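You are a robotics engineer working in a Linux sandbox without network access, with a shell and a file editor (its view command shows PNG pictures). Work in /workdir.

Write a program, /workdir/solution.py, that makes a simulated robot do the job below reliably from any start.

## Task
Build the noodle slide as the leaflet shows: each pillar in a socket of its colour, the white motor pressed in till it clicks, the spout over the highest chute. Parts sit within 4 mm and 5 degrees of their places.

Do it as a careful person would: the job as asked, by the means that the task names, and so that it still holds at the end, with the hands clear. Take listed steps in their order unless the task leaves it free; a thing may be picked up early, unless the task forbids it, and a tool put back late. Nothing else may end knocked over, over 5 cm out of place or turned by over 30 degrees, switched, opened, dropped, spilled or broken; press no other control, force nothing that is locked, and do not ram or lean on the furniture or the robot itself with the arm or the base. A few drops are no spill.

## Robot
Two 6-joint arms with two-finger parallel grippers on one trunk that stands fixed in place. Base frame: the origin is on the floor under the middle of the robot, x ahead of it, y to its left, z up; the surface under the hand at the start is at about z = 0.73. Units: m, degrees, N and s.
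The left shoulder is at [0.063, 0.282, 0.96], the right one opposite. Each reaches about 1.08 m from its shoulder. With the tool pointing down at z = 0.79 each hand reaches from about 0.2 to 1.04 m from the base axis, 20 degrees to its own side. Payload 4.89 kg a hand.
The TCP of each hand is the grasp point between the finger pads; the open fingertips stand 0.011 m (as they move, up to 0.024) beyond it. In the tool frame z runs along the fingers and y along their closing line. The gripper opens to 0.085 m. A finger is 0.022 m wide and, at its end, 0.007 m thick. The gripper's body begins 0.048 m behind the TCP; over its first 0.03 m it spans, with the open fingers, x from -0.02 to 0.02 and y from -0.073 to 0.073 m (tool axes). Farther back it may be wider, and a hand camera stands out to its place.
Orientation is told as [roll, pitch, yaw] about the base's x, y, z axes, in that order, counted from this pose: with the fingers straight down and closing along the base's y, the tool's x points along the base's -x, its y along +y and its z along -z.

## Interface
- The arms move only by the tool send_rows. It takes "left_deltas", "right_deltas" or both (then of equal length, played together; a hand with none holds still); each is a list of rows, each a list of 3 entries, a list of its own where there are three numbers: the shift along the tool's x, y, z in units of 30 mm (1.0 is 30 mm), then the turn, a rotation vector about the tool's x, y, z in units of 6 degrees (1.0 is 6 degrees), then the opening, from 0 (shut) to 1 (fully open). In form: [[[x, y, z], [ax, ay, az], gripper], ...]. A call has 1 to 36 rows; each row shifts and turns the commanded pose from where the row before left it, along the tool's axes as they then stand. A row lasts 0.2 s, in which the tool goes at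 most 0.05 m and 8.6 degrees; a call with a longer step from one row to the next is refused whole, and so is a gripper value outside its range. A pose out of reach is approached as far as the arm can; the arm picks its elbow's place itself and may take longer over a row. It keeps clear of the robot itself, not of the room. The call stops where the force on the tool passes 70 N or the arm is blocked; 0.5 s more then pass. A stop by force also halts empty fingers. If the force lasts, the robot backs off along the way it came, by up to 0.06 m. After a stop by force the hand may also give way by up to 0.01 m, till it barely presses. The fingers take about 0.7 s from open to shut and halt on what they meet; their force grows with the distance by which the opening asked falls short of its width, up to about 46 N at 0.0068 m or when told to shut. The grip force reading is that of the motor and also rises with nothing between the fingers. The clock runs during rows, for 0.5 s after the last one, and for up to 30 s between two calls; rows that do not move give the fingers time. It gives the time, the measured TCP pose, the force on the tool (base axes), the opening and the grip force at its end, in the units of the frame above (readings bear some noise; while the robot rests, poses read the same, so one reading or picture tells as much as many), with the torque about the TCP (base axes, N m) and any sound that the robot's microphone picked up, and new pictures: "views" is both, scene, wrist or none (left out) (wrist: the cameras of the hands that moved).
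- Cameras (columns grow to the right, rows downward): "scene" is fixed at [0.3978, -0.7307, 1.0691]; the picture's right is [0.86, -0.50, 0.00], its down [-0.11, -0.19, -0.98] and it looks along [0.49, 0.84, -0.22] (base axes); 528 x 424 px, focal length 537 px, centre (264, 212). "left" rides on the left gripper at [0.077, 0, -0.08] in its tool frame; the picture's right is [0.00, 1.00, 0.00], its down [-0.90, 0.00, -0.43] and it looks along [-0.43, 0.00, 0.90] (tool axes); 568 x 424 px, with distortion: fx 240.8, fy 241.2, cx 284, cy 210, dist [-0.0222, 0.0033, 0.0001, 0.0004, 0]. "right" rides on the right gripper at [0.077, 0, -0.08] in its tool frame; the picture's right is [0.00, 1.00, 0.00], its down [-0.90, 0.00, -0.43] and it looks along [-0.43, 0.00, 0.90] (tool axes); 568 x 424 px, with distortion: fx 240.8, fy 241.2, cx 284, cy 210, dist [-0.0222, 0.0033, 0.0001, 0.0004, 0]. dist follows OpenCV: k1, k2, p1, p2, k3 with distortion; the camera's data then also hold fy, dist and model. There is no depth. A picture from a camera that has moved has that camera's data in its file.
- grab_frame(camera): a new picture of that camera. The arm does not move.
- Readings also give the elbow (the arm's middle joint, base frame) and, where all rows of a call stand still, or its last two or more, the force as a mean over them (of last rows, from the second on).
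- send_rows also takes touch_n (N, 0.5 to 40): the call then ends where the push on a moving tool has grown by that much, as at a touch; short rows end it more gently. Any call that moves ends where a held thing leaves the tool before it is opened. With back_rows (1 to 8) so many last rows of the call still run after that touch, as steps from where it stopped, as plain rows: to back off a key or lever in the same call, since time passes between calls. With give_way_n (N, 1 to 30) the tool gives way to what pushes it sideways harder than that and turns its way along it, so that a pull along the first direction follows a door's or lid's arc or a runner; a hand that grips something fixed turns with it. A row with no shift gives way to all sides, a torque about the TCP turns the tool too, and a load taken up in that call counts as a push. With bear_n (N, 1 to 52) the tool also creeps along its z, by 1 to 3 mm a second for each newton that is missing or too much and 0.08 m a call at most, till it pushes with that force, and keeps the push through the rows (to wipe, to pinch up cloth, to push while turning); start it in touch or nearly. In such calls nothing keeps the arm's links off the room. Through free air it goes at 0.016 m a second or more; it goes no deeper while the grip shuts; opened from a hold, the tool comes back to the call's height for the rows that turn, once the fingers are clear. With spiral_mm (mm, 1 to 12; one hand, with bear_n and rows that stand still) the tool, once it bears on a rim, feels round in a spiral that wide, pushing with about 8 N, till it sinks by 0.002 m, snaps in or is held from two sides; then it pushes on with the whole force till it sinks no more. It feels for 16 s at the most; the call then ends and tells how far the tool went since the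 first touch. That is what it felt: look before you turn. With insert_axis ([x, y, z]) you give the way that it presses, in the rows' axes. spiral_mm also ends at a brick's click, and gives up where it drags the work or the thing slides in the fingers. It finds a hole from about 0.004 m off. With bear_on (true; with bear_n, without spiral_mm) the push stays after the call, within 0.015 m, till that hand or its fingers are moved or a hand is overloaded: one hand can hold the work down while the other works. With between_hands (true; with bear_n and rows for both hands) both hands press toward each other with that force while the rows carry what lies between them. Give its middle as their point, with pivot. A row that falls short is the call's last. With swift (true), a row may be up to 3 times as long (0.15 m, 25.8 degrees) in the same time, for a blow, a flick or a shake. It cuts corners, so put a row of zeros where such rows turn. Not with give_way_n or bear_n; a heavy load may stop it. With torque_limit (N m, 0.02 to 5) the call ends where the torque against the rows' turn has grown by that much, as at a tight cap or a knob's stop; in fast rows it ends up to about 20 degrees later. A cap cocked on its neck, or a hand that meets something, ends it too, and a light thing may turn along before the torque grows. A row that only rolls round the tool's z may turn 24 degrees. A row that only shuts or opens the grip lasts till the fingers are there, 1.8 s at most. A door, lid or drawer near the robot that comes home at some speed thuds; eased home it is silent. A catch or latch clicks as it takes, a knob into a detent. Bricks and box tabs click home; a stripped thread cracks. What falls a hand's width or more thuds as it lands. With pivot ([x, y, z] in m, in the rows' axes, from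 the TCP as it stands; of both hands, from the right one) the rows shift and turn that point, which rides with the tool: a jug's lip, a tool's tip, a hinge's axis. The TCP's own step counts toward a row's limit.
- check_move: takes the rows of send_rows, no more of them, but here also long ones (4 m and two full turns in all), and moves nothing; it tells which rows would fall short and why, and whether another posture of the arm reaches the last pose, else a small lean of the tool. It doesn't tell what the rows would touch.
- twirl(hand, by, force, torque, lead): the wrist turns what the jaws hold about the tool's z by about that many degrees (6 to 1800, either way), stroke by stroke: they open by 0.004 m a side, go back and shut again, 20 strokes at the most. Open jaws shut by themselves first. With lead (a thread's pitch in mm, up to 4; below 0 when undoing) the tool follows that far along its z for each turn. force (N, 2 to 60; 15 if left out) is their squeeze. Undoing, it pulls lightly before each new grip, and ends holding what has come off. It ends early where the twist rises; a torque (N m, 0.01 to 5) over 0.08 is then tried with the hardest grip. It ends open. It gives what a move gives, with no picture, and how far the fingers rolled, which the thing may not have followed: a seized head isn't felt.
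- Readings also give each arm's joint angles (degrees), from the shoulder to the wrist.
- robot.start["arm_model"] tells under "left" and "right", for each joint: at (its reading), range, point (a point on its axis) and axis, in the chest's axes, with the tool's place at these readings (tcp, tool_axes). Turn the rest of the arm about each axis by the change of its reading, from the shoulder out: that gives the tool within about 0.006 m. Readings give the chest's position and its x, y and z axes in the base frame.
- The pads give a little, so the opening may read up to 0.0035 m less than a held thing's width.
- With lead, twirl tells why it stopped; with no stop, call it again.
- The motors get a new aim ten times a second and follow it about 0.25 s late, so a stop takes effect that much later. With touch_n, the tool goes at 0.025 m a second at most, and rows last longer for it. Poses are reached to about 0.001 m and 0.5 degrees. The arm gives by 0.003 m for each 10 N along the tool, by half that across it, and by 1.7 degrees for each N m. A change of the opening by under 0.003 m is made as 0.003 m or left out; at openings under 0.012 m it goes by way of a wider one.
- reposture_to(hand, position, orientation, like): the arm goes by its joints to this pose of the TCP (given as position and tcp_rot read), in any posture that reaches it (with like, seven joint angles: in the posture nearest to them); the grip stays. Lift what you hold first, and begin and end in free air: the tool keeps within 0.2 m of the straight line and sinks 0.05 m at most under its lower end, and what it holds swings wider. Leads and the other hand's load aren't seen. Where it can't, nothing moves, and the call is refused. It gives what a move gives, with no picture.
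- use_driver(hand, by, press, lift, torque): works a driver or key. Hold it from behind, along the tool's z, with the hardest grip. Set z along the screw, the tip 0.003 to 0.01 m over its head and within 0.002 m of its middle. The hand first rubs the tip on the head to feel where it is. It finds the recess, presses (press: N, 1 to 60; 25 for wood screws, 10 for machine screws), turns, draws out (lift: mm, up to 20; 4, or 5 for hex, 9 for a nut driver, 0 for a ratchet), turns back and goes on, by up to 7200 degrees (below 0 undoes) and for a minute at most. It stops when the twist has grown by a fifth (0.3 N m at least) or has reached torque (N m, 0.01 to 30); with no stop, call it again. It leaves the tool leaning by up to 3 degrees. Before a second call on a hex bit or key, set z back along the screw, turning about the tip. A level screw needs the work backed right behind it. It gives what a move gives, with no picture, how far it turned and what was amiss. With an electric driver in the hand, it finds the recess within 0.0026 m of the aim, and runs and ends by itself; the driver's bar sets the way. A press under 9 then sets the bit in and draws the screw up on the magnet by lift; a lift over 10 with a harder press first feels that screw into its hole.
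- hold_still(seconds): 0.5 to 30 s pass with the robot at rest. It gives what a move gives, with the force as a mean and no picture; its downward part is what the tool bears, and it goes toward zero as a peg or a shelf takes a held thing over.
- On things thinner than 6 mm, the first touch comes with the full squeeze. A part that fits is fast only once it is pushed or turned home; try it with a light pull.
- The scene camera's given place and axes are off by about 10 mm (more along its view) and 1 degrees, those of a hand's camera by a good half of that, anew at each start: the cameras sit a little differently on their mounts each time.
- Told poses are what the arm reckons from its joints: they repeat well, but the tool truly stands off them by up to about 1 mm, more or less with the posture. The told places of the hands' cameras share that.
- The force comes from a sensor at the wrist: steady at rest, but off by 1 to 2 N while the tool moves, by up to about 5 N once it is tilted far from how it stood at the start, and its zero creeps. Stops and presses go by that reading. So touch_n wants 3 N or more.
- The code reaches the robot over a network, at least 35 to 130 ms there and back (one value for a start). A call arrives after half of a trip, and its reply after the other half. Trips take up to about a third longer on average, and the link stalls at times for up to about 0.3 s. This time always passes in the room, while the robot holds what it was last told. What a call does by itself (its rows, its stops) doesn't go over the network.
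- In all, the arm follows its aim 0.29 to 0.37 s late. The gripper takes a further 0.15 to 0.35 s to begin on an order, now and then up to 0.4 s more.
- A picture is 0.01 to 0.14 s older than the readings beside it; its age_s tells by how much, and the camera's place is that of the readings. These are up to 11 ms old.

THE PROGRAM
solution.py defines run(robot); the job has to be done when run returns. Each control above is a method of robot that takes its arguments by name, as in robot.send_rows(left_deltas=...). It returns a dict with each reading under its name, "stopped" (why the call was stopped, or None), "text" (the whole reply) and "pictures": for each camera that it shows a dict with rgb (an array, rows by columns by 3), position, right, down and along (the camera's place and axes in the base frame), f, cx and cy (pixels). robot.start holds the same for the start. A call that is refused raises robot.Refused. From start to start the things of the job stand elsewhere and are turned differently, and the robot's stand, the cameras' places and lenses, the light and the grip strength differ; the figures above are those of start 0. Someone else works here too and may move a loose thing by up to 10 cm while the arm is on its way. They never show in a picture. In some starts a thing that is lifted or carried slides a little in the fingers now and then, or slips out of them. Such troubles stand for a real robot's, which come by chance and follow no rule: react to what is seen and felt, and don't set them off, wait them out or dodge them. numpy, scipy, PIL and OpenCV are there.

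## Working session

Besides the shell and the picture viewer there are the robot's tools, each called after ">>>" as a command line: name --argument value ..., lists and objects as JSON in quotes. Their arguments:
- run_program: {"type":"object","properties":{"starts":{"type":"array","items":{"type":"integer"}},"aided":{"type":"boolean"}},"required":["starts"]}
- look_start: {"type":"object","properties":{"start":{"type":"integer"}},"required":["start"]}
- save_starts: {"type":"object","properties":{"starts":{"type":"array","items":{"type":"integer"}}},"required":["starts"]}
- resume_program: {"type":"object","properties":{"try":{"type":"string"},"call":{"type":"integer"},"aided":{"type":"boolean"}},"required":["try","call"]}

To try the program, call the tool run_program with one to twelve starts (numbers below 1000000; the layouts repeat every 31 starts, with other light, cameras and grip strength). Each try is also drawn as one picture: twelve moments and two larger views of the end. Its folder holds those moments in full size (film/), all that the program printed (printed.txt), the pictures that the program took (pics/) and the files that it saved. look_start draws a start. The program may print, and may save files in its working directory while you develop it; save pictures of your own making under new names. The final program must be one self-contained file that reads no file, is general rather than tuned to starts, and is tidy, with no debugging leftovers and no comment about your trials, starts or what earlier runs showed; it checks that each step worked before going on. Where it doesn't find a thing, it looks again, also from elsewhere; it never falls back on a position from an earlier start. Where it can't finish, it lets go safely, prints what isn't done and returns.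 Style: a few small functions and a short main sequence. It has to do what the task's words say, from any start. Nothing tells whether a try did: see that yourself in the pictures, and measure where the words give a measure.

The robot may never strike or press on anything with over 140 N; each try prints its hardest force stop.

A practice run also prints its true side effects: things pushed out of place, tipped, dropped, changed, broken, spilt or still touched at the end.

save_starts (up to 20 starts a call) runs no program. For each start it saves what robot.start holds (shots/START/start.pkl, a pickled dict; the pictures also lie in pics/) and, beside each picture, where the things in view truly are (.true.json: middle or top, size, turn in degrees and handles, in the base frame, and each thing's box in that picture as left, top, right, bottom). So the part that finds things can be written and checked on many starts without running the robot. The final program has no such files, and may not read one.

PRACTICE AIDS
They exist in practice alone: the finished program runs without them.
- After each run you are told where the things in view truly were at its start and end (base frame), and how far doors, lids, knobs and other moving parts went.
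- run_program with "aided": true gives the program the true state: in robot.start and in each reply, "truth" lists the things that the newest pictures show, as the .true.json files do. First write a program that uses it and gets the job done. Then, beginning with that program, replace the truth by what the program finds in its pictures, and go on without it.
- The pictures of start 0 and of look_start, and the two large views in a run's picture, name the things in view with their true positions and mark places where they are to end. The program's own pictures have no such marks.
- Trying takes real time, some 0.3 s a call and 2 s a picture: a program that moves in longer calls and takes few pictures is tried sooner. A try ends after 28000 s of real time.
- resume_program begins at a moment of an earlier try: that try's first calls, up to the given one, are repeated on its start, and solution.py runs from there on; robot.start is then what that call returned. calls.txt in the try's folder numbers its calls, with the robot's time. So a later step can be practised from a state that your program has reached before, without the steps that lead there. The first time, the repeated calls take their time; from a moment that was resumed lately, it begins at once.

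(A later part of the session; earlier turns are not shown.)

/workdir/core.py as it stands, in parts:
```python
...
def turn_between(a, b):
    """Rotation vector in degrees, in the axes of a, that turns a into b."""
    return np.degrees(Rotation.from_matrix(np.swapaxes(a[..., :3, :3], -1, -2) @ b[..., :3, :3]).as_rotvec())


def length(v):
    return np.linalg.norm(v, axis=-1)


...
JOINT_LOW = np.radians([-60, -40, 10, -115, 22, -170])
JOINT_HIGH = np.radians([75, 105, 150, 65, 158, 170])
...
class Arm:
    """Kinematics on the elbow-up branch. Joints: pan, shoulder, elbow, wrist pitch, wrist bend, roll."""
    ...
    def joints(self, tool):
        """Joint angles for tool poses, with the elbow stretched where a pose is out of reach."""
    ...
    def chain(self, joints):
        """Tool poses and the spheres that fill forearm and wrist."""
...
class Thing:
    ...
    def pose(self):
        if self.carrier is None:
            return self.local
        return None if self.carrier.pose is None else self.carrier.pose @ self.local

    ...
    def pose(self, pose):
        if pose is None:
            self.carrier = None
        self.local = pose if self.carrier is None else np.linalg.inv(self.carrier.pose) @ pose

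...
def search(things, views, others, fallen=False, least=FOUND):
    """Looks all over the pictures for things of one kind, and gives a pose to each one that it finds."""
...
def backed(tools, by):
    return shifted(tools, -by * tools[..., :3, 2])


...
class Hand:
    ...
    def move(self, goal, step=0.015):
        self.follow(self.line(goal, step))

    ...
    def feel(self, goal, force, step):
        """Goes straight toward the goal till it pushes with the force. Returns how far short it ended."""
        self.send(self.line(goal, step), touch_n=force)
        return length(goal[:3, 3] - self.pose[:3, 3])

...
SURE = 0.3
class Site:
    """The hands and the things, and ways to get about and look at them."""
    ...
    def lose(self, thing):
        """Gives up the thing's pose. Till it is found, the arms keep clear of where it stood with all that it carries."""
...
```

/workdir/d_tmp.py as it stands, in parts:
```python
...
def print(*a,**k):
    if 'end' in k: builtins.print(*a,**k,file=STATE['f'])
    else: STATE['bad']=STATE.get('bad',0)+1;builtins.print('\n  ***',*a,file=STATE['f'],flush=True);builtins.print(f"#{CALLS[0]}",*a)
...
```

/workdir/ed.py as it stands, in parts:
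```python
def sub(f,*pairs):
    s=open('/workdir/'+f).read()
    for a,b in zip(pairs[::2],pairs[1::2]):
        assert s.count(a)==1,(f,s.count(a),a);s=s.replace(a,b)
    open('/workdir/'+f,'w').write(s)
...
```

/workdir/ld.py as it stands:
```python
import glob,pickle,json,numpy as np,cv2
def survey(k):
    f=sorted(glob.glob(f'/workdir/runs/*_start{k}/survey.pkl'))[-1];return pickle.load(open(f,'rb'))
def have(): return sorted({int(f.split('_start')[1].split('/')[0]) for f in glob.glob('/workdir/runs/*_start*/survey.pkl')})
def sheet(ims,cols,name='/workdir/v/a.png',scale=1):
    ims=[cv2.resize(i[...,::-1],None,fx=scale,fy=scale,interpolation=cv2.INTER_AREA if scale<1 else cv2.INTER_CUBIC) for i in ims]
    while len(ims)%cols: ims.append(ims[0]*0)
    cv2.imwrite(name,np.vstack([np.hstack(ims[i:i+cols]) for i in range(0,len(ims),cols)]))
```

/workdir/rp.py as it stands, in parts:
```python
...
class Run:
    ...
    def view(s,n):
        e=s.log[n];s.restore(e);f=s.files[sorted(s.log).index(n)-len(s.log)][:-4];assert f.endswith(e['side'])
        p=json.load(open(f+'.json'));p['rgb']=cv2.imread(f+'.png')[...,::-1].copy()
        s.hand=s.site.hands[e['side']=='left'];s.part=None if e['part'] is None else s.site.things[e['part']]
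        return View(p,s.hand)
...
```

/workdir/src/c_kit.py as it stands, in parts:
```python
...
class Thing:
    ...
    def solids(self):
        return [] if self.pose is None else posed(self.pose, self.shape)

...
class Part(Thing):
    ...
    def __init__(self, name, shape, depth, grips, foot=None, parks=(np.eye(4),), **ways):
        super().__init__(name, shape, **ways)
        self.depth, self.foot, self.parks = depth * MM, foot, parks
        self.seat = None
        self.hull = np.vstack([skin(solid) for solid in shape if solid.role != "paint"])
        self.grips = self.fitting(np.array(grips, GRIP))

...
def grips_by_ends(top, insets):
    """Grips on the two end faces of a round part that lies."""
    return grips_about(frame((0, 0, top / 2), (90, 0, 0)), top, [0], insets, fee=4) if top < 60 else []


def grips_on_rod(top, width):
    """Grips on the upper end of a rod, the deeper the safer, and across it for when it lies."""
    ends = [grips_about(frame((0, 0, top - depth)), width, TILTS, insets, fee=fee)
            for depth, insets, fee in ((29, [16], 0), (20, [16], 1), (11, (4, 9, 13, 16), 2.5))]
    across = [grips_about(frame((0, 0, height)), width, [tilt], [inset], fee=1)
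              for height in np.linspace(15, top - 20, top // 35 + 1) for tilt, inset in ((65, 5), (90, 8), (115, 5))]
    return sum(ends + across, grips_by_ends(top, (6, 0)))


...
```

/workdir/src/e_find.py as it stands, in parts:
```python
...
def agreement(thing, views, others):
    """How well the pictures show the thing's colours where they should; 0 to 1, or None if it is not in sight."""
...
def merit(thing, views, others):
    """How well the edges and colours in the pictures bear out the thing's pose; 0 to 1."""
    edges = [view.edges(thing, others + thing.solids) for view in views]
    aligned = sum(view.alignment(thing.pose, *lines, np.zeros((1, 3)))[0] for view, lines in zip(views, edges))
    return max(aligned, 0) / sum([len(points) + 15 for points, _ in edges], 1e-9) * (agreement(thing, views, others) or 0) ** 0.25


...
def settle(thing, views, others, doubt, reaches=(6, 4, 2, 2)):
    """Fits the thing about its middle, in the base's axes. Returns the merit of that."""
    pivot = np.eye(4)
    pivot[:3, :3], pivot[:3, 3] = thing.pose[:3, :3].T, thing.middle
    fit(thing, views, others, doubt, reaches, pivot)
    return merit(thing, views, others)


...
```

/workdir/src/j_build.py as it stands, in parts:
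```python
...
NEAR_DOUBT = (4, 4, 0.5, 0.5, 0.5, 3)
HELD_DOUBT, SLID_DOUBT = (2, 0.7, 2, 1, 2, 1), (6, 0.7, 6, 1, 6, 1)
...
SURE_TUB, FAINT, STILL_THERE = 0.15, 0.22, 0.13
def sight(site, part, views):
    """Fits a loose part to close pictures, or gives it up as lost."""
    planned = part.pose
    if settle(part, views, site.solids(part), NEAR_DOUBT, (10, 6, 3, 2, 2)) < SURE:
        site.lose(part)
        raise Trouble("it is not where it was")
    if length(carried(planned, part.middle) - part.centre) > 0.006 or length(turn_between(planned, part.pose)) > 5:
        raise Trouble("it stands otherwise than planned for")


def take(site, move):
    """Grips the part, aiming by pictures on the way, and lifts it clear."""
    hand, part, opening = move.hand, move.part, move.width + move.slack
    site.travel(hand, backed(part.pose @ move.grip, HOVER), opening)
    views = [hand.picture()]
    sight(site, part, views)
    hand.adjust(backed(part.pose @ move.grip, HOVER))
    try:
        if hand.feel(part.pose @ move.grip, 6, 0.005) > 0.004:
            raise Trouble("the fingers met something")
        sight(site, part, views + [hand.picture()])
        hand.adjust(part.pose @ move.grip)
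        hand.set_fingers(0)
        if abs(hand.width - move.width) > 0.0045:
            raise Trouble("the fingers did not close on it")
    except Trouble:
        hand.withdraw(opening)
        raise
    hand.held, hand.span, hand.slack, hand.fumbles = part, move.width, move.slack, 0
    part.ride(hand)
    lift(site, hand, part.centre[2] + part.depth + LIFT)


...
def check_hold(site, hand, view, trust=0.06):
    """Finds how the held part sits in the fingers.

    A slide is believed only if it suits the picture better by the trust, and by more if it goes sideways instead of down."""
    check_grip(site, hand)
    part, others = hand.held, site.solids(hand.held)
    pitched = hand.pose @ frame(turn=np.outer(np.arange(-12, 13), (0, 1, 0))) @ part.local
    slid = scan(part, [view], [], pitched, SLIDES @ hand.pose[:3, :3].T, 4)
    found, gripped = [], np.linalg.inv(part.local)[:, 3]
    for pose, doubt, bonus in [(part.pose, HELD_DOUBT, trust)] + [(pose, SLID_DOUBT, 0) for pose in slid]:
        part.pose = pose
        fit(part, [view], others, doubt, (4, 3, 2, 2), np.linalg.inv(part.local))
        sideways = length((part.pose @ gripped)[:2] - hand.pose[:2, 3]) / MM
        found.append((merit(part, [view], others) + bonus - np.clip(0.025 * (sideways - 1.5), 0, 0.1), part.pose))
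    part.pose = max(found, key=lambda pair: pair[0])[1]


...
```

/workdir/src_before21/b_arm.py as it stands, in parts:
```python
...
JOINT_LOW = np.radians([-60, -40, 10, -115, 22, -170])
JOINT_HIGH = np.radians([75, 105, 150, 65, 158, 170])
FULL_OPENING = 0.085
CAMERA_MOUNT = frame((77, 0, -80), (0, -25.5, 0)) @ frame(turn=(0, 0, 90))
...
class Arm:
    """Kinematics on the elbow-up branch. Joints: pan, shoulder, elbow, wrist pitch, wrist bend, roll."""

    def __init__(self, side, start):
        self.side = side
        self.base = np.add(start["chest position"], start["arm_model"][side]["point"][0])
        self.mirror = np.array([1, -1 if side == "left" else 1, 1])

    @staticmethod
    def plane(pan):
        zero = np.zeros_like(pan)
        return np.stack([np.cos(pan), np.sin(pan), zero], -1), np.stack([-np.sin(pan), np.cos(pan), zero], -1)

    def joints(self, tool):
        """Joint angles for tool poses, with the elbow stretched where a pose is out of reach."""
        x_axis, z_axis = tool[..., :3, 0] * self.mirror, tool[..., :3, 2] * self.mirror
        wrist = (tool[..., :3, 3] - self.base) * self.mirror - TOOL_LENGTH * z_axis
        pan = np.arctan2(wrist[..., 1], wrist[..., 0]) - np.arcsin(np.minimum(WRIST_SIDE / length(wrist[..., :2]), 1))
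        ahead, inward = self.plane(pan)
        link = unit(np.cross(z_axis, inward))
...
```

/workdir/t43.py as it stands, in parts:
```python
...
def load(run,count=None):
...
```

```bash
cd /workdir && cat d_run.py d_drop.py t69.py rp.py ed.py build.py; ls runs | tail -30; cat runs/026_start170/calls.txt | sed -n 240,262p
```

```text
import pickle,time,resource,sys
np.set_printoptions(precision=1,suppress=True,linewidth=200)
class Enough(Exception): pass
G=globals();LOG=[];STATE={};CALLS=[0]
def wrap(owner,name):
    def deco(f):
        old=getattr(owner,name) if owner else G[name]
        new=lambda *a,**k:f(old,*a,**k)
        setattr(owner,name,new) if owner else G.__setitem__(name,new)
    return deco
def say(*a): print(*a,end=' ',flush=True)
def snap(site):
    return dict(things=[(t.local,None if t.carrier is None else getattr(t.carrier,'side','tub')) for t in site.things],area=site.area and tuple(site.area),
      hands=[dict(mount=h.mount,pose=h.pose,width=h.width,opening=h.opening,span=h.span,slack=h.slack,tints=[np.median(np.vstack(h.tints[:9]),0)[None]]*9 if h.tints else []) for h in site.hands])
TOLD=set()
def compare(truth,held=False):
    site=STATE['site']
    if site.area is None: return
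    for t in truth:
        kind=next((k for k in('tub','chute','riser','basket','red','yellow','white','blue','black','motor','spout','dish') if k in t['name']),None)
        c=np.array(t['centre']);D=[(length(x.centre-c),x) for x in site.kit.get(kind,[]) if x.pose is not None]
        d,x=min(D,key=lambda q:q[0]) if D else (1,None)
        key=(kind,*(c*100).round())
        if d>(.003 if held else .005) and key not in TOLD and held==(x is not None and x.carrier in site.hands): TOLD.add(key);say(f"\n  TRUTH#{CALLS[0]} {kind}",c*1e3,f"tilt{t['tilt']} off",'-' if x is None else (x.centre-c)*1e3)
@wrap(Hand,'picture')
def _(old,h):
    r=h.robot.grab_frame(camera=h.side);p=r['pictures'][h.side];CALLS[0]+=1;v=View(p,h);v.n=CALLS[0];compare(r.get('truth') or [])
    LOG.append(dict(n=v.n,truth=r.get('truth'),side=h.side,fn=sys._getframe(2).f_code.co_name,part=STATE.get('part'),**snap(STATE['site'])));return v
@wrap(Hand,'read')
def _(old,h,r):
    old(h,r)
    if r is h.robot.start: return
    CALLS[0]+=1;STATE['t']=r['time_s']
    if r['time_s']>2200 or STATE.get('bad',0)>6: raise Enough
    if r['stopped'] and 'as was asked' not in r['stopped']: say(f"\n  !#{CALLS[0]}",r['stopped'][:150],'F',h.force,'w',round(h.width*1e3,1))
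    if 'heard' in r['text']: say(f"<#{CALLS[0]}",r['text'][r['text'].index('heard'):].split('\n')[0][:60],'>')
@wrap(None,'settle')
def _(old,t,V,*a):
    p=t.pose;m=old(t,V,*a);fn=sys._getframe(2).f_code.co_name
    if fn=='belied': fn=sys._getframe(3).f_code.co_name
    if fn in('sight','check_seated'): say(f"{fn[-3:]}#{V[-1].n}:{m*100:.0f}/{length(carried(p,t.middle)-t.centre)[0]*1e3:.1f}/{length(turn_between(p,t.pose)):.0f}d")
    if fn=='look_over': say(f"\n  OVER {t.name[:3]}:{m*100:.0f}/{length(carried(p,t.middle)-t.centre)[0]*1e3:.1f}/{length(turn_between(p,t.pose)):.0f}d/n{sum(len(v.edges(t,STATE['site'].solids())[0]) for v in V)}")
    if fn=='check_bases': say(f"tub:{m*100:.0f}/{length((t.pose-p)[:3,3])*1e3:.1f}")
    return m
@wrap(None,'fit')
def _(old,t,V,*a,**k):
    p=t.pose;m=old(t,V,*a,**k);fn=sys._getframe(2).f_code.co_name
    if fn=='check_bases' and m>0: say(f"{t.name[:3]}:{m*100:.0f}/{length((t.pose-p)[:3,3])*1e3:.1f}")
    return m
@wrap(None,'check_hold')
def _(old,site,h,v,**k):
    t=h.held;p=t.local;old(site,h,v,**k);d=t.local@np.linalg.inv(p);a=turn_between(np.eye(4),d)[1]
    say(f"{'SLID' if length(d[:3,3])>.003 or abs(a)>2 else 'hold'}#{v.n}:{merit(t,[v],site.solids(t))*100:.0f}/{length(d[:3,3])*1e3:.1f}/{a:.1f}d");compare(LOG[-1]['truth'] or [],True)
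@wrap(Hand,'feel')
def _(old,h,g,f,s):
    r=old(h,g,f,s);say(f"f{f}:{r*1e3:.1f}");return r
@wrap(Hand,'bear_down')
def _(old,h,f,*a,**k):
    p=h.pose;old(h,f,*a,**k);say(f"bear{f}",(h.pose-p)[:3,3]*1e3,'F',h.force)
@wrap(Seat,'miss')
def _(old,s,p):
    r=old(s,p);say('miss%.1f/%.1f'%r);return r
@wrap(None,'take')
def _(old,site,m):
    part=m.part
    STATE['part']=site.things.index(part);STATE.setdefault('marks',{})[CALLS[0]]=snap(site)
    say(f"\n#{CALLS[0]} {STATE['t']:.0f}s {part.name} {m.hand.side[0]}{angle((part.pose@m.grip)[:3,2],-UP):.0f}/{angle(m.tool[:3,2],-UP):.0f}",part.centre*1e3,'' if m.target.final else 'STATION');old(site,m);say('w%.1f'%(m.hand.width*1e3))
@wrap(None,'put')
def _(old,site,m): say('\n    put');old(site,m)
@wrap(Site,'find')
def _(old,site,t):
    t0=time.process_time();STATE['marks'][CALLS[0]]=snap(site);old(site,t);TOLD.clear();STATE['marks'][CALLS[0]]=snap(site)
    say(f"\n  FIND#{CALLS[0]} {t.name}",t.pose is not None and (t.centre*1e3,round(angle(t.pose[:3,2],UP)),round(t.merit,2)),'cpu',round(time.process_time()-t0))
@wrap(Site,'get_acquainted')
def _(old,site,start):
    STATE['site']=site;old(site,start)
    pickle.dump([(t.name,t.pose) for t in site.things],open('lay.pkl','wb'))
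    say(*[f"{t.name[:3]}{int(getattr(t,'merit',0)*100) if t.pose is not None else '--'}" for t in site.things])
_run=run
import builtins
def print(*a,**k):
    if 'end' in k: builtins.print(*a,**k,file=STATE['f'])
    else: STATE['bad']=STATE.get('bad',0)+1;builtins.print('\n  ***',*a,file=STATE['f'],flush=True);builtins.print(f"#{CALLS[0]}",*a)
def run(robot):
    STATE['f']=open('log.txt','w');t0=time.time()
    try: _run(robot)
    except Enough: print('enough')
    finally:
        pickle.dump(dict(log=LOG,marks=STATE.get('marks'),start={k:v for k,v in robot.start.items() if k!='pictures'}),open('log.pkl','wb'))
        print('cpu',round(time.process_time()),'real',round(time.time()-t0),'MB',resource.getrusage(0).ru_maxrss//1024)

# ---- dev: stand-in for slips, the fingers open on the way
@wrap(None,'put')
def _(old,site,m):
    part=m.hand.held;rng=STATE.setdefault('rng',np.random.default_rng(int(site.tub.pose[0,3]*1e5)))
    if m.target.final and part not in STATE.setdefault('seen',[]):
        STATE['seen'].append(part)
        if STATE.get('drops',0)<3 and rng.random()<DROP_P.get(part.name.split()[-1],0)*(2 if part.name[:3] in('red','bla') else 1):
            hand=m.hand;poses=route(hand.arm,hand.pose,shifted(m.tool,(part.depth+LIFT)*UP),hand.hull(),site.obstacles(hand),site.dice,functools.partial(site.fall_risk,part)) if length(site.hands[hand is site.hands[0]].pose[:3,3]-site.hands[hand is site.hands[0]].home[:3,3])<.02 else None
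            if poses:
                k=0 if rng.random()<.25 else int(rng.integers(1,max(min(len(poses)-4,26),2)));P=np.array([hand.pose,*poses[:k+4]])
                sh=np.einsum("ni,nij->nj",np.diff(P[:,:3,3],axis=0),P[:-1,:3,:3])/.03;tu=turn_between(P[:-1],P[1:])/6
                hand.read(hand.robot.send_rows(**{hand.side+'_deltas':[[a,b,0 if i<k else min((hand.span+.012)/.085,1)] for i,(a,b) in enumerate(zip(sh.tolist(),tu.tolist()))]}))
                hand.set_fingers(0);say(f"\n  DROP#{CALLS[0]} {part.name} row {k}/{len(poses)} at",part.centre*1e3);STATE['bad']=STATE.get('bad',0)-2;STATE['drops']=STATE.get('drops',0)+1
                raise Trouble('dropped')
    old(site,m)
DROP_P=dict(basket=.15,motor=.45,pillar=.12,chute=.1,riser=.3,spout=.5,dish=.3)
"""replay all hold checks that slid"""
from rp import *
import re,os
for d in sorted(glob.glob('runs/02[1-3]_*')):
    txt=open(d+'/log.txt').read();ns=[int(n) for n in re.findall(r'SLID#(\d+)',txt)]
    if not ns: continue
    R=Run(os.path.basename(d))
    for n in ns:
        v=R.view(n);t=R.hand.held
        if t is None: continue
        p0=t.pose;c0=t.centre;check_hold(R.site,R.hand,v)
        tr=[np.array(x['centre']) for x in R.log[n]['truth'] or [] if t.name.split()[0] in x['name']]
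        tr=[x for x in tr if length(x-c0)<.04]
        print(d[5:],n,t.name[:6],'m %.2f'%merit(t,[v],R.site.solids(t)),(t.centre-c0)*1e3,'rot %.1f'%length(turn_between(p0,t.pose)),'' if not tr else 'err %.1f'%(length(t.centre-tr[0])*1e3),flush=True)
"""replay: site state and view at a picture of a logged run"""
from core import *
import pickle,json,glob,sys,time
from ld import sheet
from t10 import overlay
np.set_printoptions(precision=2,suppress=True,linewidth=190)
class Rob:
    class Refused(Exception): pass
class Run:
    def __init__(s,name):
        s.dir=glob.glob(f'/workdir/runs/{name}')[0];D=pickle.load(open(s.dir+'/log.pkl','rb'));s.log={e['n']:e for e in D['log']};s.start=D['start'];s.marks=D['marks']
        s.files=sorted(glob.glob(s.dir+'/pics/*.png'),key=lambda f:int(f.split('/')[-1].split('_')[0]));r=Rob();r.start=s.start;s.site=Site(r)
    def restore(s,e):
        site=s.site;site.area=Solid(*e['area']) if isinstance(e['area'],tuple) else None
        for h,d in zip(site.hands,e['hands']): h.__dict__.update({k:v for k,v in d.items()});h.tints=list(d['tints']);h.held=None
        for t,(loc,c) in zip(site.things,e['things']):
            t.local=loc;t.carrier=None if c is None else site.tub if c=='tub' else site.hands[c=='left']
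            if c in('left','right'): t.carrier.held=t
    def view(s,n):
        e=s.log[n];s.restore(e);f=s.files[sorted(s.log).index(n)-len(s.log)][:-4];assert f.endswith(e['side'])
        p=json.load(open(f+'.json'));p['rgb']=cv2.imread(f+'.png')[...,::-1].copy()
        s.hand=s.site.hands[e['side']=='left'];s.part=None if e['part'] is None else s.site.things[e['part']]
        return View(p,s.hand)
def zoom(v,point,half,n=300,marks=()):
    c=v.project(point)[0];k=n/2/half;A=np.array([[k,0,n/2-k*c[0]],[0,k,n/2-k*c[1]]])
    im=cv2.warpAffine(np.clip(v.rgb*(105./np.median(v.rgb[v.open>0])),0,255).astype(np.uint8),A,(n,n),flags=cv2.INTER_CUBIC)
    for P,col in marks:
        for q in v.project(P)[0]*k+A[:,2]: cv2.circle(im,(int(q[0]*8),int(q[1]*8)),8,col,-1,cv2.LINE_AA,3)
    return im
def pts(v,t,site): return carried(t.pose,v.edges(t,site.solids())[0])
def sub(f,*pairs):
    s=open('/workdir/'+f).read()
    for a,b in zip(pairs[::2],pairs[1::2]):
        assert s.count(a)==1,(f,s.count(a),a);s=s.replace(a,b)
    open('/workdir/'+f,'w').write(s)
def cut(f,a,b,new):
    s=open('/workdir/'+f).read();i=s.index(a);j=s.index(b,i) if b else len(s)
    open('/workdir/'+f,'w').write(s[:i]+new+s[j:])
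"""build.py [dev file]: joins src/*.py into solution.py; a dev file is appended for practice runs"""
import glob,sys
txt=''.join(open(f).read() for f in sorted(glob.glob('/workdir/src/*.py')))
open('/workdir/core.py','w').write(txt)
if len(sys.argv)>1 and sys.argv[1]=='-': sys.exit()
if len(sys.argv)>1: txt+='\n\n'+open(sys.argv[1]).read()
open('/workdir/solution.py','w').write(txt)
print(len(txt.splitlines()),'lines')
023_start104
023_start136
023_start72
023_start75
023_start79
023_start85
023_start96
024_start124
024_start126
024_start129
024_start130
024_start139
024_start140
024_start142
024_start143
024_start145
024_start146
024_start148
024_start149
025_start130
026_start155
026_start157
026_start160
026_start163
026_start164
026_start167
026_start170
026_start173
026_start175
026_start178
240 601.2 s grab_frame
241 609.2 s send_rows
242 609.3 s grab_frame
243 611.7 s send_rows
244 611.8 s grab_frame
245 613.7 s send_rows
246 615.1 s send_rows
247 619.2 s send_rows
248 621.4 s send_rows
249 623.0 s send_rows
250 628.6 s send_rows
251 634.3 s send_rows
252 640.0 s send_rows
253 645.6 s send_rows
254 650.9 s send_rows
255 656.2 s send_rows
256 657.4 s send_rows
257 659.1 s send_rows
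```

```bash
cd /workdir && tail -30 runs/026_start170/log.txt; cat > t73.py <<'E'
from rp import *
R=Run('026_start170')
for n in (240,242,244):
    v=R.view(n);h=R.hand
    print(n,h.pose[:3,3],h.pose[:3,2],np.degrees(h.arm.joints(h.pose)),np.degrees(h.arm.joints(backed(h.pose,.06))))
E
python t73.py
cp solution.py keep_026.py
cat > solution.py <<'E'
import numpy as np
def run(robot):
    print(robot.start['text'])
    rows=[[[0,0,-0.33],[0,0,0],robot.start['left_width']/.085]]*6
    print(robot.check_move(left_deltas=rows)['text'])
    r=robot.send_rows(left_deltas=rows,views='both');print(r['text'])
E
```

```text
  TRUTH#205 red [726. 188. 767.] tilt132 off [-85.7 -23.8  -0. ] 
  FIND#229 red pillar (array([727.1, 187.2, 767.7]), 135, np.float64(0.39)) cpu 12 miss28.6/135.1 
#229 564s red pillar l37/67 [727.1 187.2 767.7] STATION ght#232:59/0.7/1d f6:0.6 ght#235:58/0.1/0d f30:0.7 hold#240:60/0.6/0.5d w24.0 
    put hold#242:56/0.6/0.3d hold#244:56/0.4/0.2d f5:6.2 
  *** red pillar: the left hand did not arrive: out of reach
miss430.5/89.8 
#249 623s red pillar r25/65 [ 539.6 -231.   772.3] STATION 
  *** red pillar: the left hand did not arrive: out of reach
miss430.5/89.8 
#250 629s red pillar r25/65 [ 539.6 -231.   772.3] STATION 
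  *** red pillar: the left hand did not arrive: out of reach
miss430.5/89.8 
#251 634s red pillar r25/65 [ 539.6 -231.   772.3] STATION 
  *** red pillar: the left hand did not arrive: out of reach
miss430.5/89.8 
#252 640s red pillar r25/65 [ 539.6 -231.   772.3] STATION 
  *** red pillar: the left hand did not arrive: out of reach
miss430.5/89.8 
#253 646s red pillar r25/65 [ 539.6 -231.   772.3] STATION 
  *** red pillar: the left hand did not arrive: out of reach
miss430.5/89.8 
#254 651s red pillar r25/65 [ 539.6 -231.   772.3] STATION 
  *** red pillar: the left hand did not arrive: out of reach

  *** Stopped, as the red pillar could not be placed. Not built in: red pillar, chute, yellow pillar, yellow pillar, chute, white pillar, white pillar, chute, blue pillar, blue pillar, chute, riser, riser, spout, black pillar, dish.

  *** The left hand is not clear: the left hand did not arrive: out of reach.

  *** cpu 120 real 850 MB 230
240 [0.71 0.16 0.85] [ 0.51  0.32 -0.8 ] [ 19.99  38.25 100.83 -25.   118.22 -51.59] [ 22.74  31.7  102.65 -23.62 119.35 -48.73]
242 [ 0.5  -0.23  0.82] [ 0.92 -0.   -0.39] [  60.57   62.61   81.62  -49.77  143.31 -145.84] [  64.81   57.89   86.98  -45.71  146.45 -140.88]
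244 [ 0.5  -0.23  0.8 ] [ 0.91  0.01 -0.4 ] [  60.58   63.81   81.02  -47.27  143.51 -143.4 ] [  64.8    59.     86.33  -43.01  146.5  -138.21]
```

>>> resume_program --try "026_start170" --call 248 --aided true

```text
start 170: the program ran to its end; ended at 623 s after 2 calls; force stops 0; side effects: none; picture: runs/027_start170/film.png
truly, at the start (base frame, m): noodle slide tub middle [0.67, 0.11, 0.748], turned -90.0 degrees; blue-banded pillar middle [0.774, -0.115, 0.83], turned -90.0 degrees; blue-banded pillar middle [0.774, -0.295, 0.83], turned -90.0 degrees; bamboo chute middle [0.611, 0.438, 0.768], turned -85.0 degrees; white-banded pillar middle [0.698, -0.115, 0.807], turned -90.0 degrees; white-banded pillar middle [0.774, -0.235, 0.807], turned -90.0 degrees; bamboo chute middle [0.681, 0.444, 0.768], turned -85.0 degrees; yellow-banded pillar middle [0.622, -0.175, 0.783], turned -90.0 degrees; yellow-banded pillar middle [0.622, -0.295, 0.783], turned -90.0 degrees; bamboo chute middle [0.751, 0.45, 0.768], turned -85.0 degrees; red-banded pillar middle [0.881, 0.08, 0.755], turned 22.0 degrees; red-banded pillar middle [0.877, -0.226, 0.755], turned 103.0 degrees; bamboo chute middle [0.821, 0.456, 0.768], turned -85.0 degrees; riser pipe middle [0.698, -0.175, 0.798], turned -90.0 degrees; riser pipe middle [0.698, -0.295, 0.798], turned -90.0 degrees; noodle basket middle [0.52, 0.323, 0.75], turned -126.0 degrees
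truly, at the end (base frame, m): noodle slide tub middle [0.67, 0.109, 0.748], turned -90.0 degrees; blue-banded pillar middle [0.774, -0.115, 0.83], turned -90.0 degrees; blue-banded pillar middle [0.774, -0.295, 0.83], turned -90.0 degrees; bamboo chute middle [0.612, 0.439, 0.768], turned -85.0 degrees; white-banded pillar middle [0.698, -0.115, 0.807], turned -90.0 degrees; white-banded pillar middle [0.774, -0.235, 0.807], turned -90.0 degrees; bamboo chute middle [0.681, 0.444, 0.768], turned -85.0 degrees; yellow-banded pillar middle [0.622, -0.175, 0.783], turned -90.0 degrees; yellow-banded pillar middle [0.622, -0.295, 0.783], turned -90.0 degrees; bamboo chute middle [0.751, 0.45, 0.768], turned -85.0 degrees; red-banded pillar middle [0.64, 0.165, 0.767], turned 23.0 degrees; red-banded pillar middle [0.539, -0.232, 0.771], turned 88.0 degrees; bamboo chute middle [0.821, 0.456, 0.768], turned -85.0 degrees; riser pipe middle [0.698, -0.175, 0.798], turned -90.0 degrees; riser pipe middle [0.698, -0.295, 0.798], turned -90.0 degrees; noodle basket middle [0.764, 0.165, 0.762], turned -81.0 degrees
time_s: 621.4
left_position: [0.4956, -0.2309, 0.7768]
left_tcp_rot: [-0.1, 65.9, -179.1]
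left_contact_force: [1.5, 2.5, 2.3]
left_mean force: [1.65, 2.61, 2.43]
left_torque: [-0.15, 0.36, -0.31]
left_width: 0.0283
left_grip_force: 0.1
left_joint angles: [60.6, 66.6, 0.0, 79.8, 193.1, 143.4, -143.0]
left_elbow: [0.245, 0.077, 1.1291]
right_position: [0.4519, -0.6014, 1.151]
right_tcp_rot: [-0.1, 0.1, 0.3]
right_contact_force: [-0.4, 0.5, 0.3]
right_mean force: [-0.53, 0.3, 0.2]
right_torque: [-0.08, -0.03, -0.01]
right_width: 0.0852
right_grip_force: 0.0
right_joint angles: [-42.8, -10.9, 0.0, 98.6, 87.6, 90.2, -43.1]
right_elbow: [0.006, -0.3601, 1.377]
left joints allow a turn about the tool's z of: [30.0, -310.0]
chest position: [0.0, 0.0001, 0.9601]
chest axes: [[1.0, 0.0, 0.0], [0.0, 1.0, 0.0], [0.0, 0.0, 1.0]]
left hand would fall short: row 4, 5, 6 (row 4: the arm would meet the robot's body; short by 0.01 m and 0.0 degrees; no clear posture reaches the last pose from here; it does with the tool turned by [-4.0, 11.0, -10.0] degrees about the base axes)
time_s: 623.1
left_position: [0.4686, -0.2314, 0.789]
left_tcp_rot: [-0.1, 65.9, -179.1]
left_contact_force: [1.5, 2.2, 1.9]
left_torque: [-0.12, 0.31, -0.28]
left_width: 0.0283
left_grip_force: 0.0
left_joint angles: [62.7, 64.1, 0.0, 82.7, 191.6, 144.9, -140.6]
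left_elbow: [0.2292, 0.0769, 1.1449]
left hand out of reach, approached as far as the arm can: row 4 (row 4: the arm would meet the robot's body; short by 0.01 m and 0.0 degrees)
right_position: [0.4519, -0.6014, 1.151]
right_tcp_rot: [-0.1, 0.1, 0.3]
right_contact_force: [-0.7, 0.2, 0.2]
right_torque: [-0.02, -0.07, -0.01]
right_width: 0.0852
right_grip_force: 0.0
right_joint angles: [-42.8, -10.9, 0.0, 98.6, 87.6, 90.2, -43.1]
right_elbow: [0.006, -0.3601, 1.377]
left joints allow a turn about the tool's z of: [30.0, -310.0]
chest position: [0.0, 0.0001, 0.9601]
chest axes: [[1.0, 0.0, 0.0], [0.0, 1.0, 0.0], [0.0, 0.0, 1.0]]
```

```bash
cd /workdir && python build.py - && cat core.py > solution.py && cat >> solution.py <<'E'

import pickle
def run(robot):
    site=Site(robot);rng=np.random.default_rng(1);out=[]
    for hand in site.hands:
        n=0
        while n<350:
            j=rng.uniform(JOINT_LOW,JOINT_HIGH);j[5]*=.9
            tool,links=hand.arm.chain(j)
            p=tool[:3,3]
            if not(.4<p[0]<.9 and abs(p[1])<.62 and .75<p[2]<1.35 and tool[2,2]<.1 and links[8:,0].min()<.36): continue
            if abs(hand.arm.joints(tool)-j).max()>1e-3: continue
            n+=1
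            J=np.linspace(hand.arm.joints(hand.pose),j,13);P=hand.arm.chain(J)[0];P[0]=hand.pose
            sh=np.einsum("ni,nij->nj",np.diff(P[:,:3,3],axis=0),P[:-1,:3,:3])/.03;tu=turn_between(P[:-1],P[1:])/6
            try: t=robot.check_move(**{hand.side+'_deltas':[[a,b,1] for a,b in zip(sh.tolist(),tu.tolist())]})['text']
            except robot.Refused as e: t='refused '+str(e)
            out.append((hand.side,J,t))
    pickle.dump((out,{k:v for k,v in robot.start.items() if k!='pictures'}),open('body.pkl','wb'))
E
```

```text
(no output)
```

>>> resume_program --try "026_start170" --call 229

```text
start 170: the program ran to its end; ended at 671 s after 700 calls; force stops 0; side effects: none; picture: runs/028_start170/film.png
truly, at the start (base frame, m): noodle slide tub middle [0.67, 0.11, 0.748], turned -90.0 degrees; blue-banded pillar middle [0.774, -0.115, 0.83], turned -90.0 degrees; blue-banded pillar middle [0.774, -0.295, 0.83], turned -90.0 degrees; bamboo chute middle [0.611, 0.438, 0.768], turned -85.0 degrees; white-banded pillar middle [0.698, -0.115, 0.807], turned -90.0 degrees; white-banded pillar middle [0.774, -0.235, 0.807], turned -90.0 degrees; bamboo chute middle [0.681, 0.444, 0.768], turned -85.0 degrees; yellow-banded pillar middle [0.622, -0.175, 0.783], turned -90.0 degrees; yellow-banded pillar middle [0.622, -0.295, 0.783], turned -90.0 degrees; bamboo chute middle [0.751, 0.45, 0.768], turned -85.0 degrees; red-banded pillar middle [0.881, 0.08, 0.755], turned 22.0 degrees; red-banded pillar middle [0.877, -0.226, 0.755], turned 103.0 degrees; bamboo chute middle [0.821, 0.456, 0.768], turned -85.0 degrees; riser pipe middle [0.698, -0.175, 0.798], turned -90.0 degrees; riser pipe middle [0.698, -0.295, 0.798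], turned -90.0 degrees; noodle basket middle [0.52, 0.323, 0.75], turned -126.0 degrees
truly, at the end (base frame, m): noodle slide tub middle [0.67, 0.109, 0.748], turned -90.0 degrees; blue-banded pillar middle [0.774, -0.115, 0.83], turned -90.0 degrees; blue-banded pillar middle [0.774, -0.295, 0.83], turned -90.0 degrees; bamboo chute middle [0.612, 0.439, 0.768], turned -85.0 degrees; white-banded pillar middle [0.698, -0.115, 0.807], turned -90.0 degrees; white-banded pillar middle [0.774, -0.235, 0.807], turned -90.0 degrees; bamboo chute middle [0.681, 0.444, 0.768], turned -85.0 degrees; yellow-banded pillar middle [0.622, -0.175, 0.783], turned -90.0 degrees; yellow-banded pillar middle [0.622, -0.295, 0.783], turned -90.0 degrees; bamboo chute middle [0.751, 0.45, 0.768], turned -85.0 degrees; red-banded pillar middle [0.64, 0.165, 0.767], turned 23.0 degrees; red-banded pillar middle [0.726, 0.188, 0.767], turned -134.0 degrees; bamboo chute middle [0.821, 0.456, 0.768], turned -85.0 degrees; riser pipe middle [0.698, -0.175, 0.798], turned -90.0 degrees; riser pipe middle [0.698, -0.295, 0.798], turned -90.0 degrees; noodle basket middle [0.764, 0.165, 0.762], turned -81.0 degrees
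```

```bash
cd /workdir && cat > t74.py <<'E'
from rp import *
import re,collections
out,start=pickle.load(open('runs/028_start170/body.pkl','rb'))
arms={s:Arm(s,start) for s in('left','right')}
C=collections.Counter();rows=[]
for side,J,t in out:
    m=re.search(r'\(row (\d+): ([^;)]*)',t)
    C[m.group(2) if m else t[:60]]+=1
    k=int(m.group(1)) if m else 13
    for i in range(1,min(k+1,13)):
        tool,links=arms[side].chain(J[i]);rows.append((side,i==k,m.group(2) if i==k else '',J[i],tool,links))
print(C)
bad=[r for r in rows if r[1] and 'body' in r[2]];good=[r for r in rows if not r[1]]
print(len(bad),len(good))
for side,_,why,j,tool,links in bad[:60]:
    L=links*(1,-1 if side=='left' else 1,1)
    print(side[0],np.degrees(j).round(),tool[:3,3],'tz',tool[:3,2],'wr',L[8],L[11],L[14])
E
python t74.py
```

```text
Counter({'every row is in reach': 604, 'joint 4 at its end (1 is at the shoulder': 44, 'the arm would meet the other arm': 29, "the arm would meet the robot's body": 23})
23 8237
r [ 39.  52. 134. -45. 138.  93.] [ 0.46 -0.15  0.79] tz [ 0.84 -0.28 -0.47] wr [ 0.29 -0.23  0.83] [ 0.23 -0.16  0.83] [ 0.24 -0.1   0.87]
r [ 48.  38.  98.  22. 154.  35.] [ 0.51 -0.04  0.88] tz [ 0.57 -0.72 -0.4 ] wr [ 0.41 -0.02  1.01] [0.34 0.04 1.01] [0.35 0.11 0.99]
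r [ 35.  66. 134. -48. 150. -38.] [ 0.44 -0.25  0.76] tz [ 0.8  -0.5  -0.34] wr [ 0.27 -0.27  0.77] [ 0.22 -0.19  0.77] [ 0.23 -0.14  0.81]
r [ 40.  46. 111. -23. 149.  50.] [ 0.57 -0.09  0.82] tz [ 0.71 -0.53 -0.47] wr [ 0.41 -0.12  0.89] [ 0.35 -0.05  0.89] [0.37 0.02 0.92]
r [ 13.  63. 149. -56. 113.  17.] [ 0.45 -0.29  0.78] tz [ 0.83 -0.2  -0.51] wr [ 0.23 -0.37  0.82] [ 0.21 -0.29  0.82] [ 0.23 -0.24  0.87]
r [  43.   66.  104. -103.  156.  145.] [ 0.51 -0.13  0.87] tz [ 0.91 -0.41  0.09] wr [ 0.39 -0.1   0.75] [ 0.33 -0.04  0.75] [ 0.29 -0.02  0.8 ]
r [ 62.  39.  90.  30. 152.  78.] [0.41 0.08 0.9 ] tz [ 0.67 -0.62 -0.41] wr [0.32 0.09 1.05] [0.24 0.13 1.05] [0.23 0.2  1.02]
r [ 47.  63. 115. -91. 154. -95.] [ 0.46 -0.11  0.86] tz [ 0.96 -0.28  0.01] wr [ 0.32 -0.13  0.76] [ 0.26 -0.07  0.76] [ 0.23 -0.04  0.82]
r [  49.   25.  101.   54.  153. -149.] [ 0.43 -0.12  0.96] tz [ 0.43 -0.86 -0.27] wr [ 0.38 -0.04  1.11] [0.31 0.02 1.11] [0.31 0.07 1.06]
r [ -14.   16.  132.  -17.  149. -117.] [ 0.48 -0.6   0.94] tz [-0.06 -0.87 -0.49] wr [ 0.38 -0.49  1.03] [ 0.4  -0.4   1.03] [ 0.46 -0.38  1.05]
r [ 40.  39.  85.  29. 152.  46.] [ 0.59 -0.08  0.93] tz [ 0.4  -0.82 -0.41] wr [ 0.51 -0.03  1.08] [0.45 0.04 1.08] [0.47 0.1  1.05]
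r [ 57.  59. 118. -68. 150.  89.] [ 0.42 -0.01  0.83] tz [ 0.98 -0.09 -0.18] wr [ 0.27 -0.09  0.79] [ 0.19 -0.04  0.79] [ 0.17 -0.01  0.84]
r [ 65.  62.  85. -71. 138. -35.] [0.44 0.26 0.88] tz [ 0.95  0.25 -0.21] wr [0.31 0.12 0.84] [0.23 0.16 0.84] [0.2  0.19 0.89]
l [ -11.   22.  131.  -40.  150. -103.] [0.53 0.58 0.98] tz [ 0.15  0.91 -0.39] wr [ 0.39 -0.48  1.01] [ 0.41 -0.39  1.01] [ 0.46 -0.36  1.04]
l [-50.  78. 137. -48.  32.  87.] [0.55 0.47 0.72] tz [ 0.9  -0.24 -0.35] wr [ 0.19 -0.56  0.73] [ 0.26 -0.51  0.73] [ 0.31 -0.51  0.77]
l [  42.   53.  118.  -96.  152. -111.] [0.49 0.14 0.94] tz [0.94 0.35 0.05] wr [ 0.36 -0.15  0.83] [ 0.3  -0.08  0.83] [ 0.27 -0.06  0.89]
l [  43.   22.   71.   31.  155. -112.] [0.55 0.08 1.19] tz [ 0.46  0.81 -0.36] wr [ 0.46 -0.04  1.33] [0.4  0.03 1.33] [0.41 0.09 1.3 ]
l [ 43.  16.  85. -24. 151.  60.] [0.59 0.04 1.23] tz [ 0.74  0.52 -0.44] wr [ 0.43 -0.07  1.29] [ 0.37 -0.01  1.29] [0.38 0.06 1.32]
l [ -5.  37. 137. -74. 156.   2.] [0.47 0.54 0.98] tz [ 0.32  0.94 -0.11] wr [ 0.35 -0.44  0.91] [ 0.36 -0.35  0.91] [ 0.38 -0.31  0.97]
l [-32.  68. 148. -56.  29. -60.] [0.51 0.3  0.82] tz [ 0.81 -0.52 -0.27] wr [ 0.2 -0.5  0.8] [ 0.25 -0.43  0.8 ] [ 0.3  -0.41  0.85]
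l [ 34.  59. 106. -88. 151.  -4.] [0.59 0.16 0.89] tz [ 0.89  0.46 -0.02] wr [ 0.44 -0.16  0.8 ] [ 0.39 -0.08  0.8 ] [ 0.37 -0.05  0.86]
l [  18.   -1.  141.  -11.  152. -101.] [0.43 0.39 0.99] tz [ 0.36  0.82 -0.45] wr [ 0.29 -0.34  1.08] [ 0.26 -0.25  1.08] [ 0.31 -0.2   1.1 ]
l [  52.   33.   88.  -90.  155. -108.] [ 0.54 -0.05  1.22] tz [0.97 0.23 0.  ] wr [0.41 0.03 1.12] [0.34 0.09 1.12] [0.31 0.11 1.18]
```

```bash
cd /workdir && cat >> t74.py <<'E'
print('--- joint 4')
for side,_,why,j,tool,links in [r for r in rows if r[1] and 'joint 4' in r[2]][:44]: print(side[0],np.degrees(j).round(),tool[:3,3])
print('--- by bend / wrist x')
for lo,hi in((130,140),(140,144),(144,148),(148,152),(152,158),(22,30),(30,40)):
    f=lambda R:sum(lo<=np.degrees(r[3][4])<hi for r in R);print(lo,hi,f(good),f(bad))
for lo,hi in((0,.18),(.18,.2),(.2,.22),(.22,.24),(.24,.26),(.26,.3)):
    f=lambda R:sum(lo<=r[5][8:,0].min()<hi and np.degrees(r[3][4])<147 for r in R);print(lo,hi,f(good),f(bad))
for lo,hi in((130,135),(135,140),(140,145),(145,150)):
    f=lambda R:sum(lo<=np.degrees(r[3][2])<hi for r in R);print('elbow',lo,hi,f(good),f(bad),f([r for r in rows if r[1] and 'joint 4' in r[2]]))
print(start['arm_model']['left'])
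E
python t74.py | sed -n '/--- joint 4/,$p'
```

```text
--- joint 4
r [ 16.  67. 142. -72.  88.  77.] [ 0.46 -0.15  0.81]
r [ -8.  61. 135. -83.  50. -92.] [ 0.56 -0.2   0.87]
r [ -6.  78. 123. -88. 107.   7.] [ 0.57 -0.41  0.78]
r [-36.  81. 132. -76.  72.  48.] [ 0.55 -0.52  0.74]
r [-40.  73. 132. -75.  88. 119.] [ 0.53 -0.63  0.76]
r [  -4.   69.  133.  -84.  137. -141.] [ 0.48 -0.5   0.83]
r [ 21.  76. 116. -85. 100. -25.] [ 0.56 -0.13  0.76]
r [-35.  80. 126. -83.  84. -57.] [ 0.56 -0.58  0.75]
r [ -28.   69.  135.  -83.   38. -122.] [ 0.56 -0.32  0.83]
r [ 10.  61. 147. -78.  82. -53.] [ 0.46 -0.18  0.87]
r [-41.  84. 132. -69.  50. -19.] [ 0.55 -0.47  0.71]
r [-19.  75. 130. -70.  65.  62.] [ 0.59 -0.35  0.74]
r [-20.  58. 136. -83. 109.  70.] [ 0.55 -0.54  0.88]
r [ -45.   57.  139.  -80.   42. -117.] [ 0.58 -0.5   0.89]
r [-57.  54. 135. -89.  46. -61.] [ 0.56 -0.64  0.92]
r [-22.  58. 139. -82.  46. -49.] [ 0.58 -0.3   0.88]
r [ -37.   64.  131.  -91.   43. -101.] [ 0.6  -0.44  0.87]
r [ 13.  68. 145. -79. 125.  26.] [ 0.44 -0.33  0.85]
r [-59.  61. 143. -78.  46. -38.] [ 0.53 -0.61  0.87]
r [-33.  65. 123. -87.  55. 119.] [ 0.66 -0.48  0.84]
r [ 24.  75. 109. -94. 105. 133.] [ 0.59 -0.11  0.79]
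r [-16.  75. 130. -83.  61.  68.] [ 0.58 -0.3   0.79]
l [-16.  90. 117. -81.  95. -17.] [0.57 0.44 0.67]
l [ -36.   77.  114.  -84.   50. -145.] [0.67 0.5  0.75]
l [-38.  87. 119. -69.  55. -97.] [0.6  0.5  0.65]
l [ -3.  74. 140. -66.  78. 128.] [0.51 0.26 0.75]
l [ -11.   54.  148.  -82.  126. -106.] [0.45 0.5  0.92]
l [ -12.   93.  128.  -67.   81. -133.] [0.51 0.34 0.64]
l [-44.  70. 139. -74.  28.   0.] [0.55 0.41 0.83]
l [  2.  68. 138. -76.  56. 123.] [0.49 0.14 0.82]
l [-47.  73. 130. -80.  42. -28.] [0.58 0.52 0.8 ]
l [ -5.  85. 131. -67.  81. -34.] [0.53 0.29 0.67]
l [ -12.   75.  129.  -82.  121. -144.] [0.52 0.51 0.78]
l [ -18.   85.  122.  -80.  101. -135.] [0.56 0.49 0.7 ]
l [-57.  69. 143. -76.  48. 121.] [0.52 0.59 0.83]
l [  19.   74.  119.  -83.   65. -147.] [0.51 0.02 0.77]
l [ -10.   77.  128.  -78.   55. -101.] [0.56 0.23 0.76]
l [-34.  86. 128. -71.  37.  20.] [0.56 0.36 0.71]
l [ -8.  79. 120. -88.  32.  53.] [0.53 0.14 0.77]
l [-34.  70. 135. -79.  55.  83.] [0.58 0.44 0.81]
l [ 35.  60. 136. -81. 111.  84.] [0.44 0.09 0.86]
l [  24.   72.  113.  -94.   54. -131.] [ 0.46 -0.05  0.81]
l [  -4.   67.  144.  -77.  137. -137.] [0.43 0.49 0.85]
l [  4.  62. 136. -77. 128.  56.] [0.52 0.4  0.84]
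--- by bend / wrist x
130 140 271 2
140 144 74 0
144 148 54 0
148 152 27 8
152 158 14 10
22 30 57 1
30 40 190 1
0 0.18 71 1
0.18 0.2 70 4
0.2 0.22 87 0
0.22 0.24 169 0
0.24 0.26 221 0
0.26 0.3 954 0
elbow 130 135 296 4 11
elbow 135 140 201 2 8
elbow 140 145 108 1 5
elbow 145 150 61 2 3
{'at': [-1.83, 20.15, 0.0, 84.37, 104.63, 89.99, -1.89], 'range': [[-170.0, 170.0], [-95.0, 112.0], [0.0, 0.0], [2.0, 164.0], [-66.0, 273.0], [-170.0, 170.0], [-175.0, 175.0]], 'point': [[0.06, 0.42, 0.0], [0.0644, 0.2821, 0.0], [0.0644, 0.2821, 0.0], [0.2066, 0.4177, 0.399], [0.5858, 0.4298, 0.3007], [0.5899, 0.3028, 0.3007], [0.69, 0.306, 0.2009]], 'axis': [[0.0, 0.0, -1.0], [-0.0319, 0.9995, 0.0], [0.0, 0.0, 0.0], [-0.0319, 0.9995, 0.0], [0.0319, -0.9995, 0.0], [0.9995, 0.0319, 0.0018], [-0.0018, 0.0001, 1.0]], 'slides': [False, False, False, False, False, False, False], 'tcp': [0.6903, 0.306, 0.0588], 'tool_axes': [[-1.0, 0.001, -0.0018], [0.001, 1.0, -0.0001], [0.0018, -0.0001, -1.0]]}
```

```bash
cd /workdir && python - <<'E'
from ed import *
sub('src/b_arm.py','JOINT_HIGH = np.radians([75, 105, 150, 65, 158, 170])','JOINT_HIGH = np.radians([75, 105, 146, 65, 147, 170])\nWRIST_TURN, TRUNK_X = np.radians(268), 0.23',
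'''    @staticmethod
    def allowed(joints):
        return ((joints > JOINT_LOW) & (joints < JOINT_HIGH)).all(-1)
''','''    def allowed(self, joints):
        """Whether the joints are within their ranges and the wrist is clear of the trunk."""
        in_range = ((joints > JOINT_LOW) & (joints < JOINT_HIGH)).all(-1) & (joints @ (0, 1, 1, -1, 0, 0) < WRIST_TURN)
        return in_range & (self.chain(joints)[1][..., 8:, 0].min(-1) > TRUNK_X)
''')
sub('src/e_find.py','''    return max(aligned, 0) / sum([len(points) + 15 for points, _ in edges], 1e-9) * (agreement(thing, views, others) or 0) ** 0.25
''','''    return max(aligned, 0) / sum([len(points) + 15 for points, _ in edges], 1e-9) * (agreement(thing, views, others) or 0.3) ** 0.25
''')
sub('src/c_kit.py','''    """Grips on the upper end of a rod, the deeper the safer, and across it for when it lies."""''',
'''    """Grips on the upper end of a rod, the deeper the safer, and across it for when it lies. The camera should not see it end-on."""''',
'''    return sum(ends + across, grips_by_ends(top, (6, 0)))
''','''    return [(tool, span, fee + 2 * (length((tool @ CAMERA_MOUNT)[:2, 3]) < 0.02))
            for tool, span, fee in sum(ends + across, grips_by_ends(top, (6, 0)))]
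''','''        self.seat = None
''','''        self.seat, self.doubted = None, 0
''')
sub('src/j_build.py','''    """Fits a loose part to close pictures, or gives it up as lost."""
    planned = part.pose
    if settle(part, views, site.solids(part), NEAR_DOUBT, (10, 6, 3, 2, 2)) < SURE:
        site.lose(part)
''','''    """Fits a loose part to close pictures, or gives it up as lost. Less is asked of one that had to be found again."""
    planned = part.pose
    if settle(part, views, site.solids(part), NEAR_DOUBT, (10, 6, 3, 2, 2)) < SURE - 0.05 * min(part.doubted, 3):
        part.doubted += 1
        site.lose(part)
''','''        if hand.feel(part.pose @ move.grip, 6, 0.005) > 0.004:
            raise''','''        if hand.feel(part.pose @ move.grip, 6, 0.005) > 0.004:
            site.lose(part)
            raise''','''        if abs(hand.width - move.width) > 0.0045:
            raise''','''        if abs(hand.width - move.width) > 0.0045:
            site.lose(part)
            raise''','''    for pose, doubt, bonus in [(part.pose, HELD_DOUBT, trust)] + [(pose, SLID_DOUBT, 0) for pose in slid]:
''','''    for pose, doubt, least, bonus in [(part.pose, HELD_DOUBT, FAINT, trust)] + [(pose, SLID_DOUBT, 0, 0) for pose in slid]:
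''','''        found.append((merit(part, [view], others) + bonus - ''','''        found.append((max(merit(part, [view], others), least) + bonus - ''')
E
python build.py - && cat pl.sh && grep -n "\.seat\b" src/*.py && grep -n "608\|61[0-3]" runs/026_start164/log.txt | head
```

```text
export OMP_NUM_THREADS=1 OPENBLAS_NUM_THREADS=1; python build.py -
(python t16.py 0 1 2 3 4 5 6 7 8 > o1.txt 2>&1 & python t16.py 9 10 12 13 17 19 23 29 30 > o2.txt 2>&1; wait); cat o1.txt o2.txt
src/c_kit.py:91:        self.seat, self.doubted = None, 0
src/j_build.py:91:                base.pose = base.seat.goal(base)
src/j_build.py:173:    part.pose, part.seat = seat.goal(part), seat
59:#597 1424s riser r38/38 [ 739.4 -306.7  797.5]  ght#601:56/1.1/0d f6:0.6 ght#604:52/0.5/0d f30:0.4 hold#608:0/0.3/0.1d w27.5 
60:    put SLID#610:20/3.7/-8.8d 
61:  TRUTH#610 riser [874. -17. 878.] tilt0 off [ 2.5 -8.7  2.1] tub:50/1.1 SLID#613:50/2.8/-4.9d 
62:  TRUTH#613 riser [872.  -8. 861.] tilt9 off [  6.3 -13.7   1.6] tub:52/0.4 mot:42/0.5 SLID#616:53/5.6/-6.1d 
```

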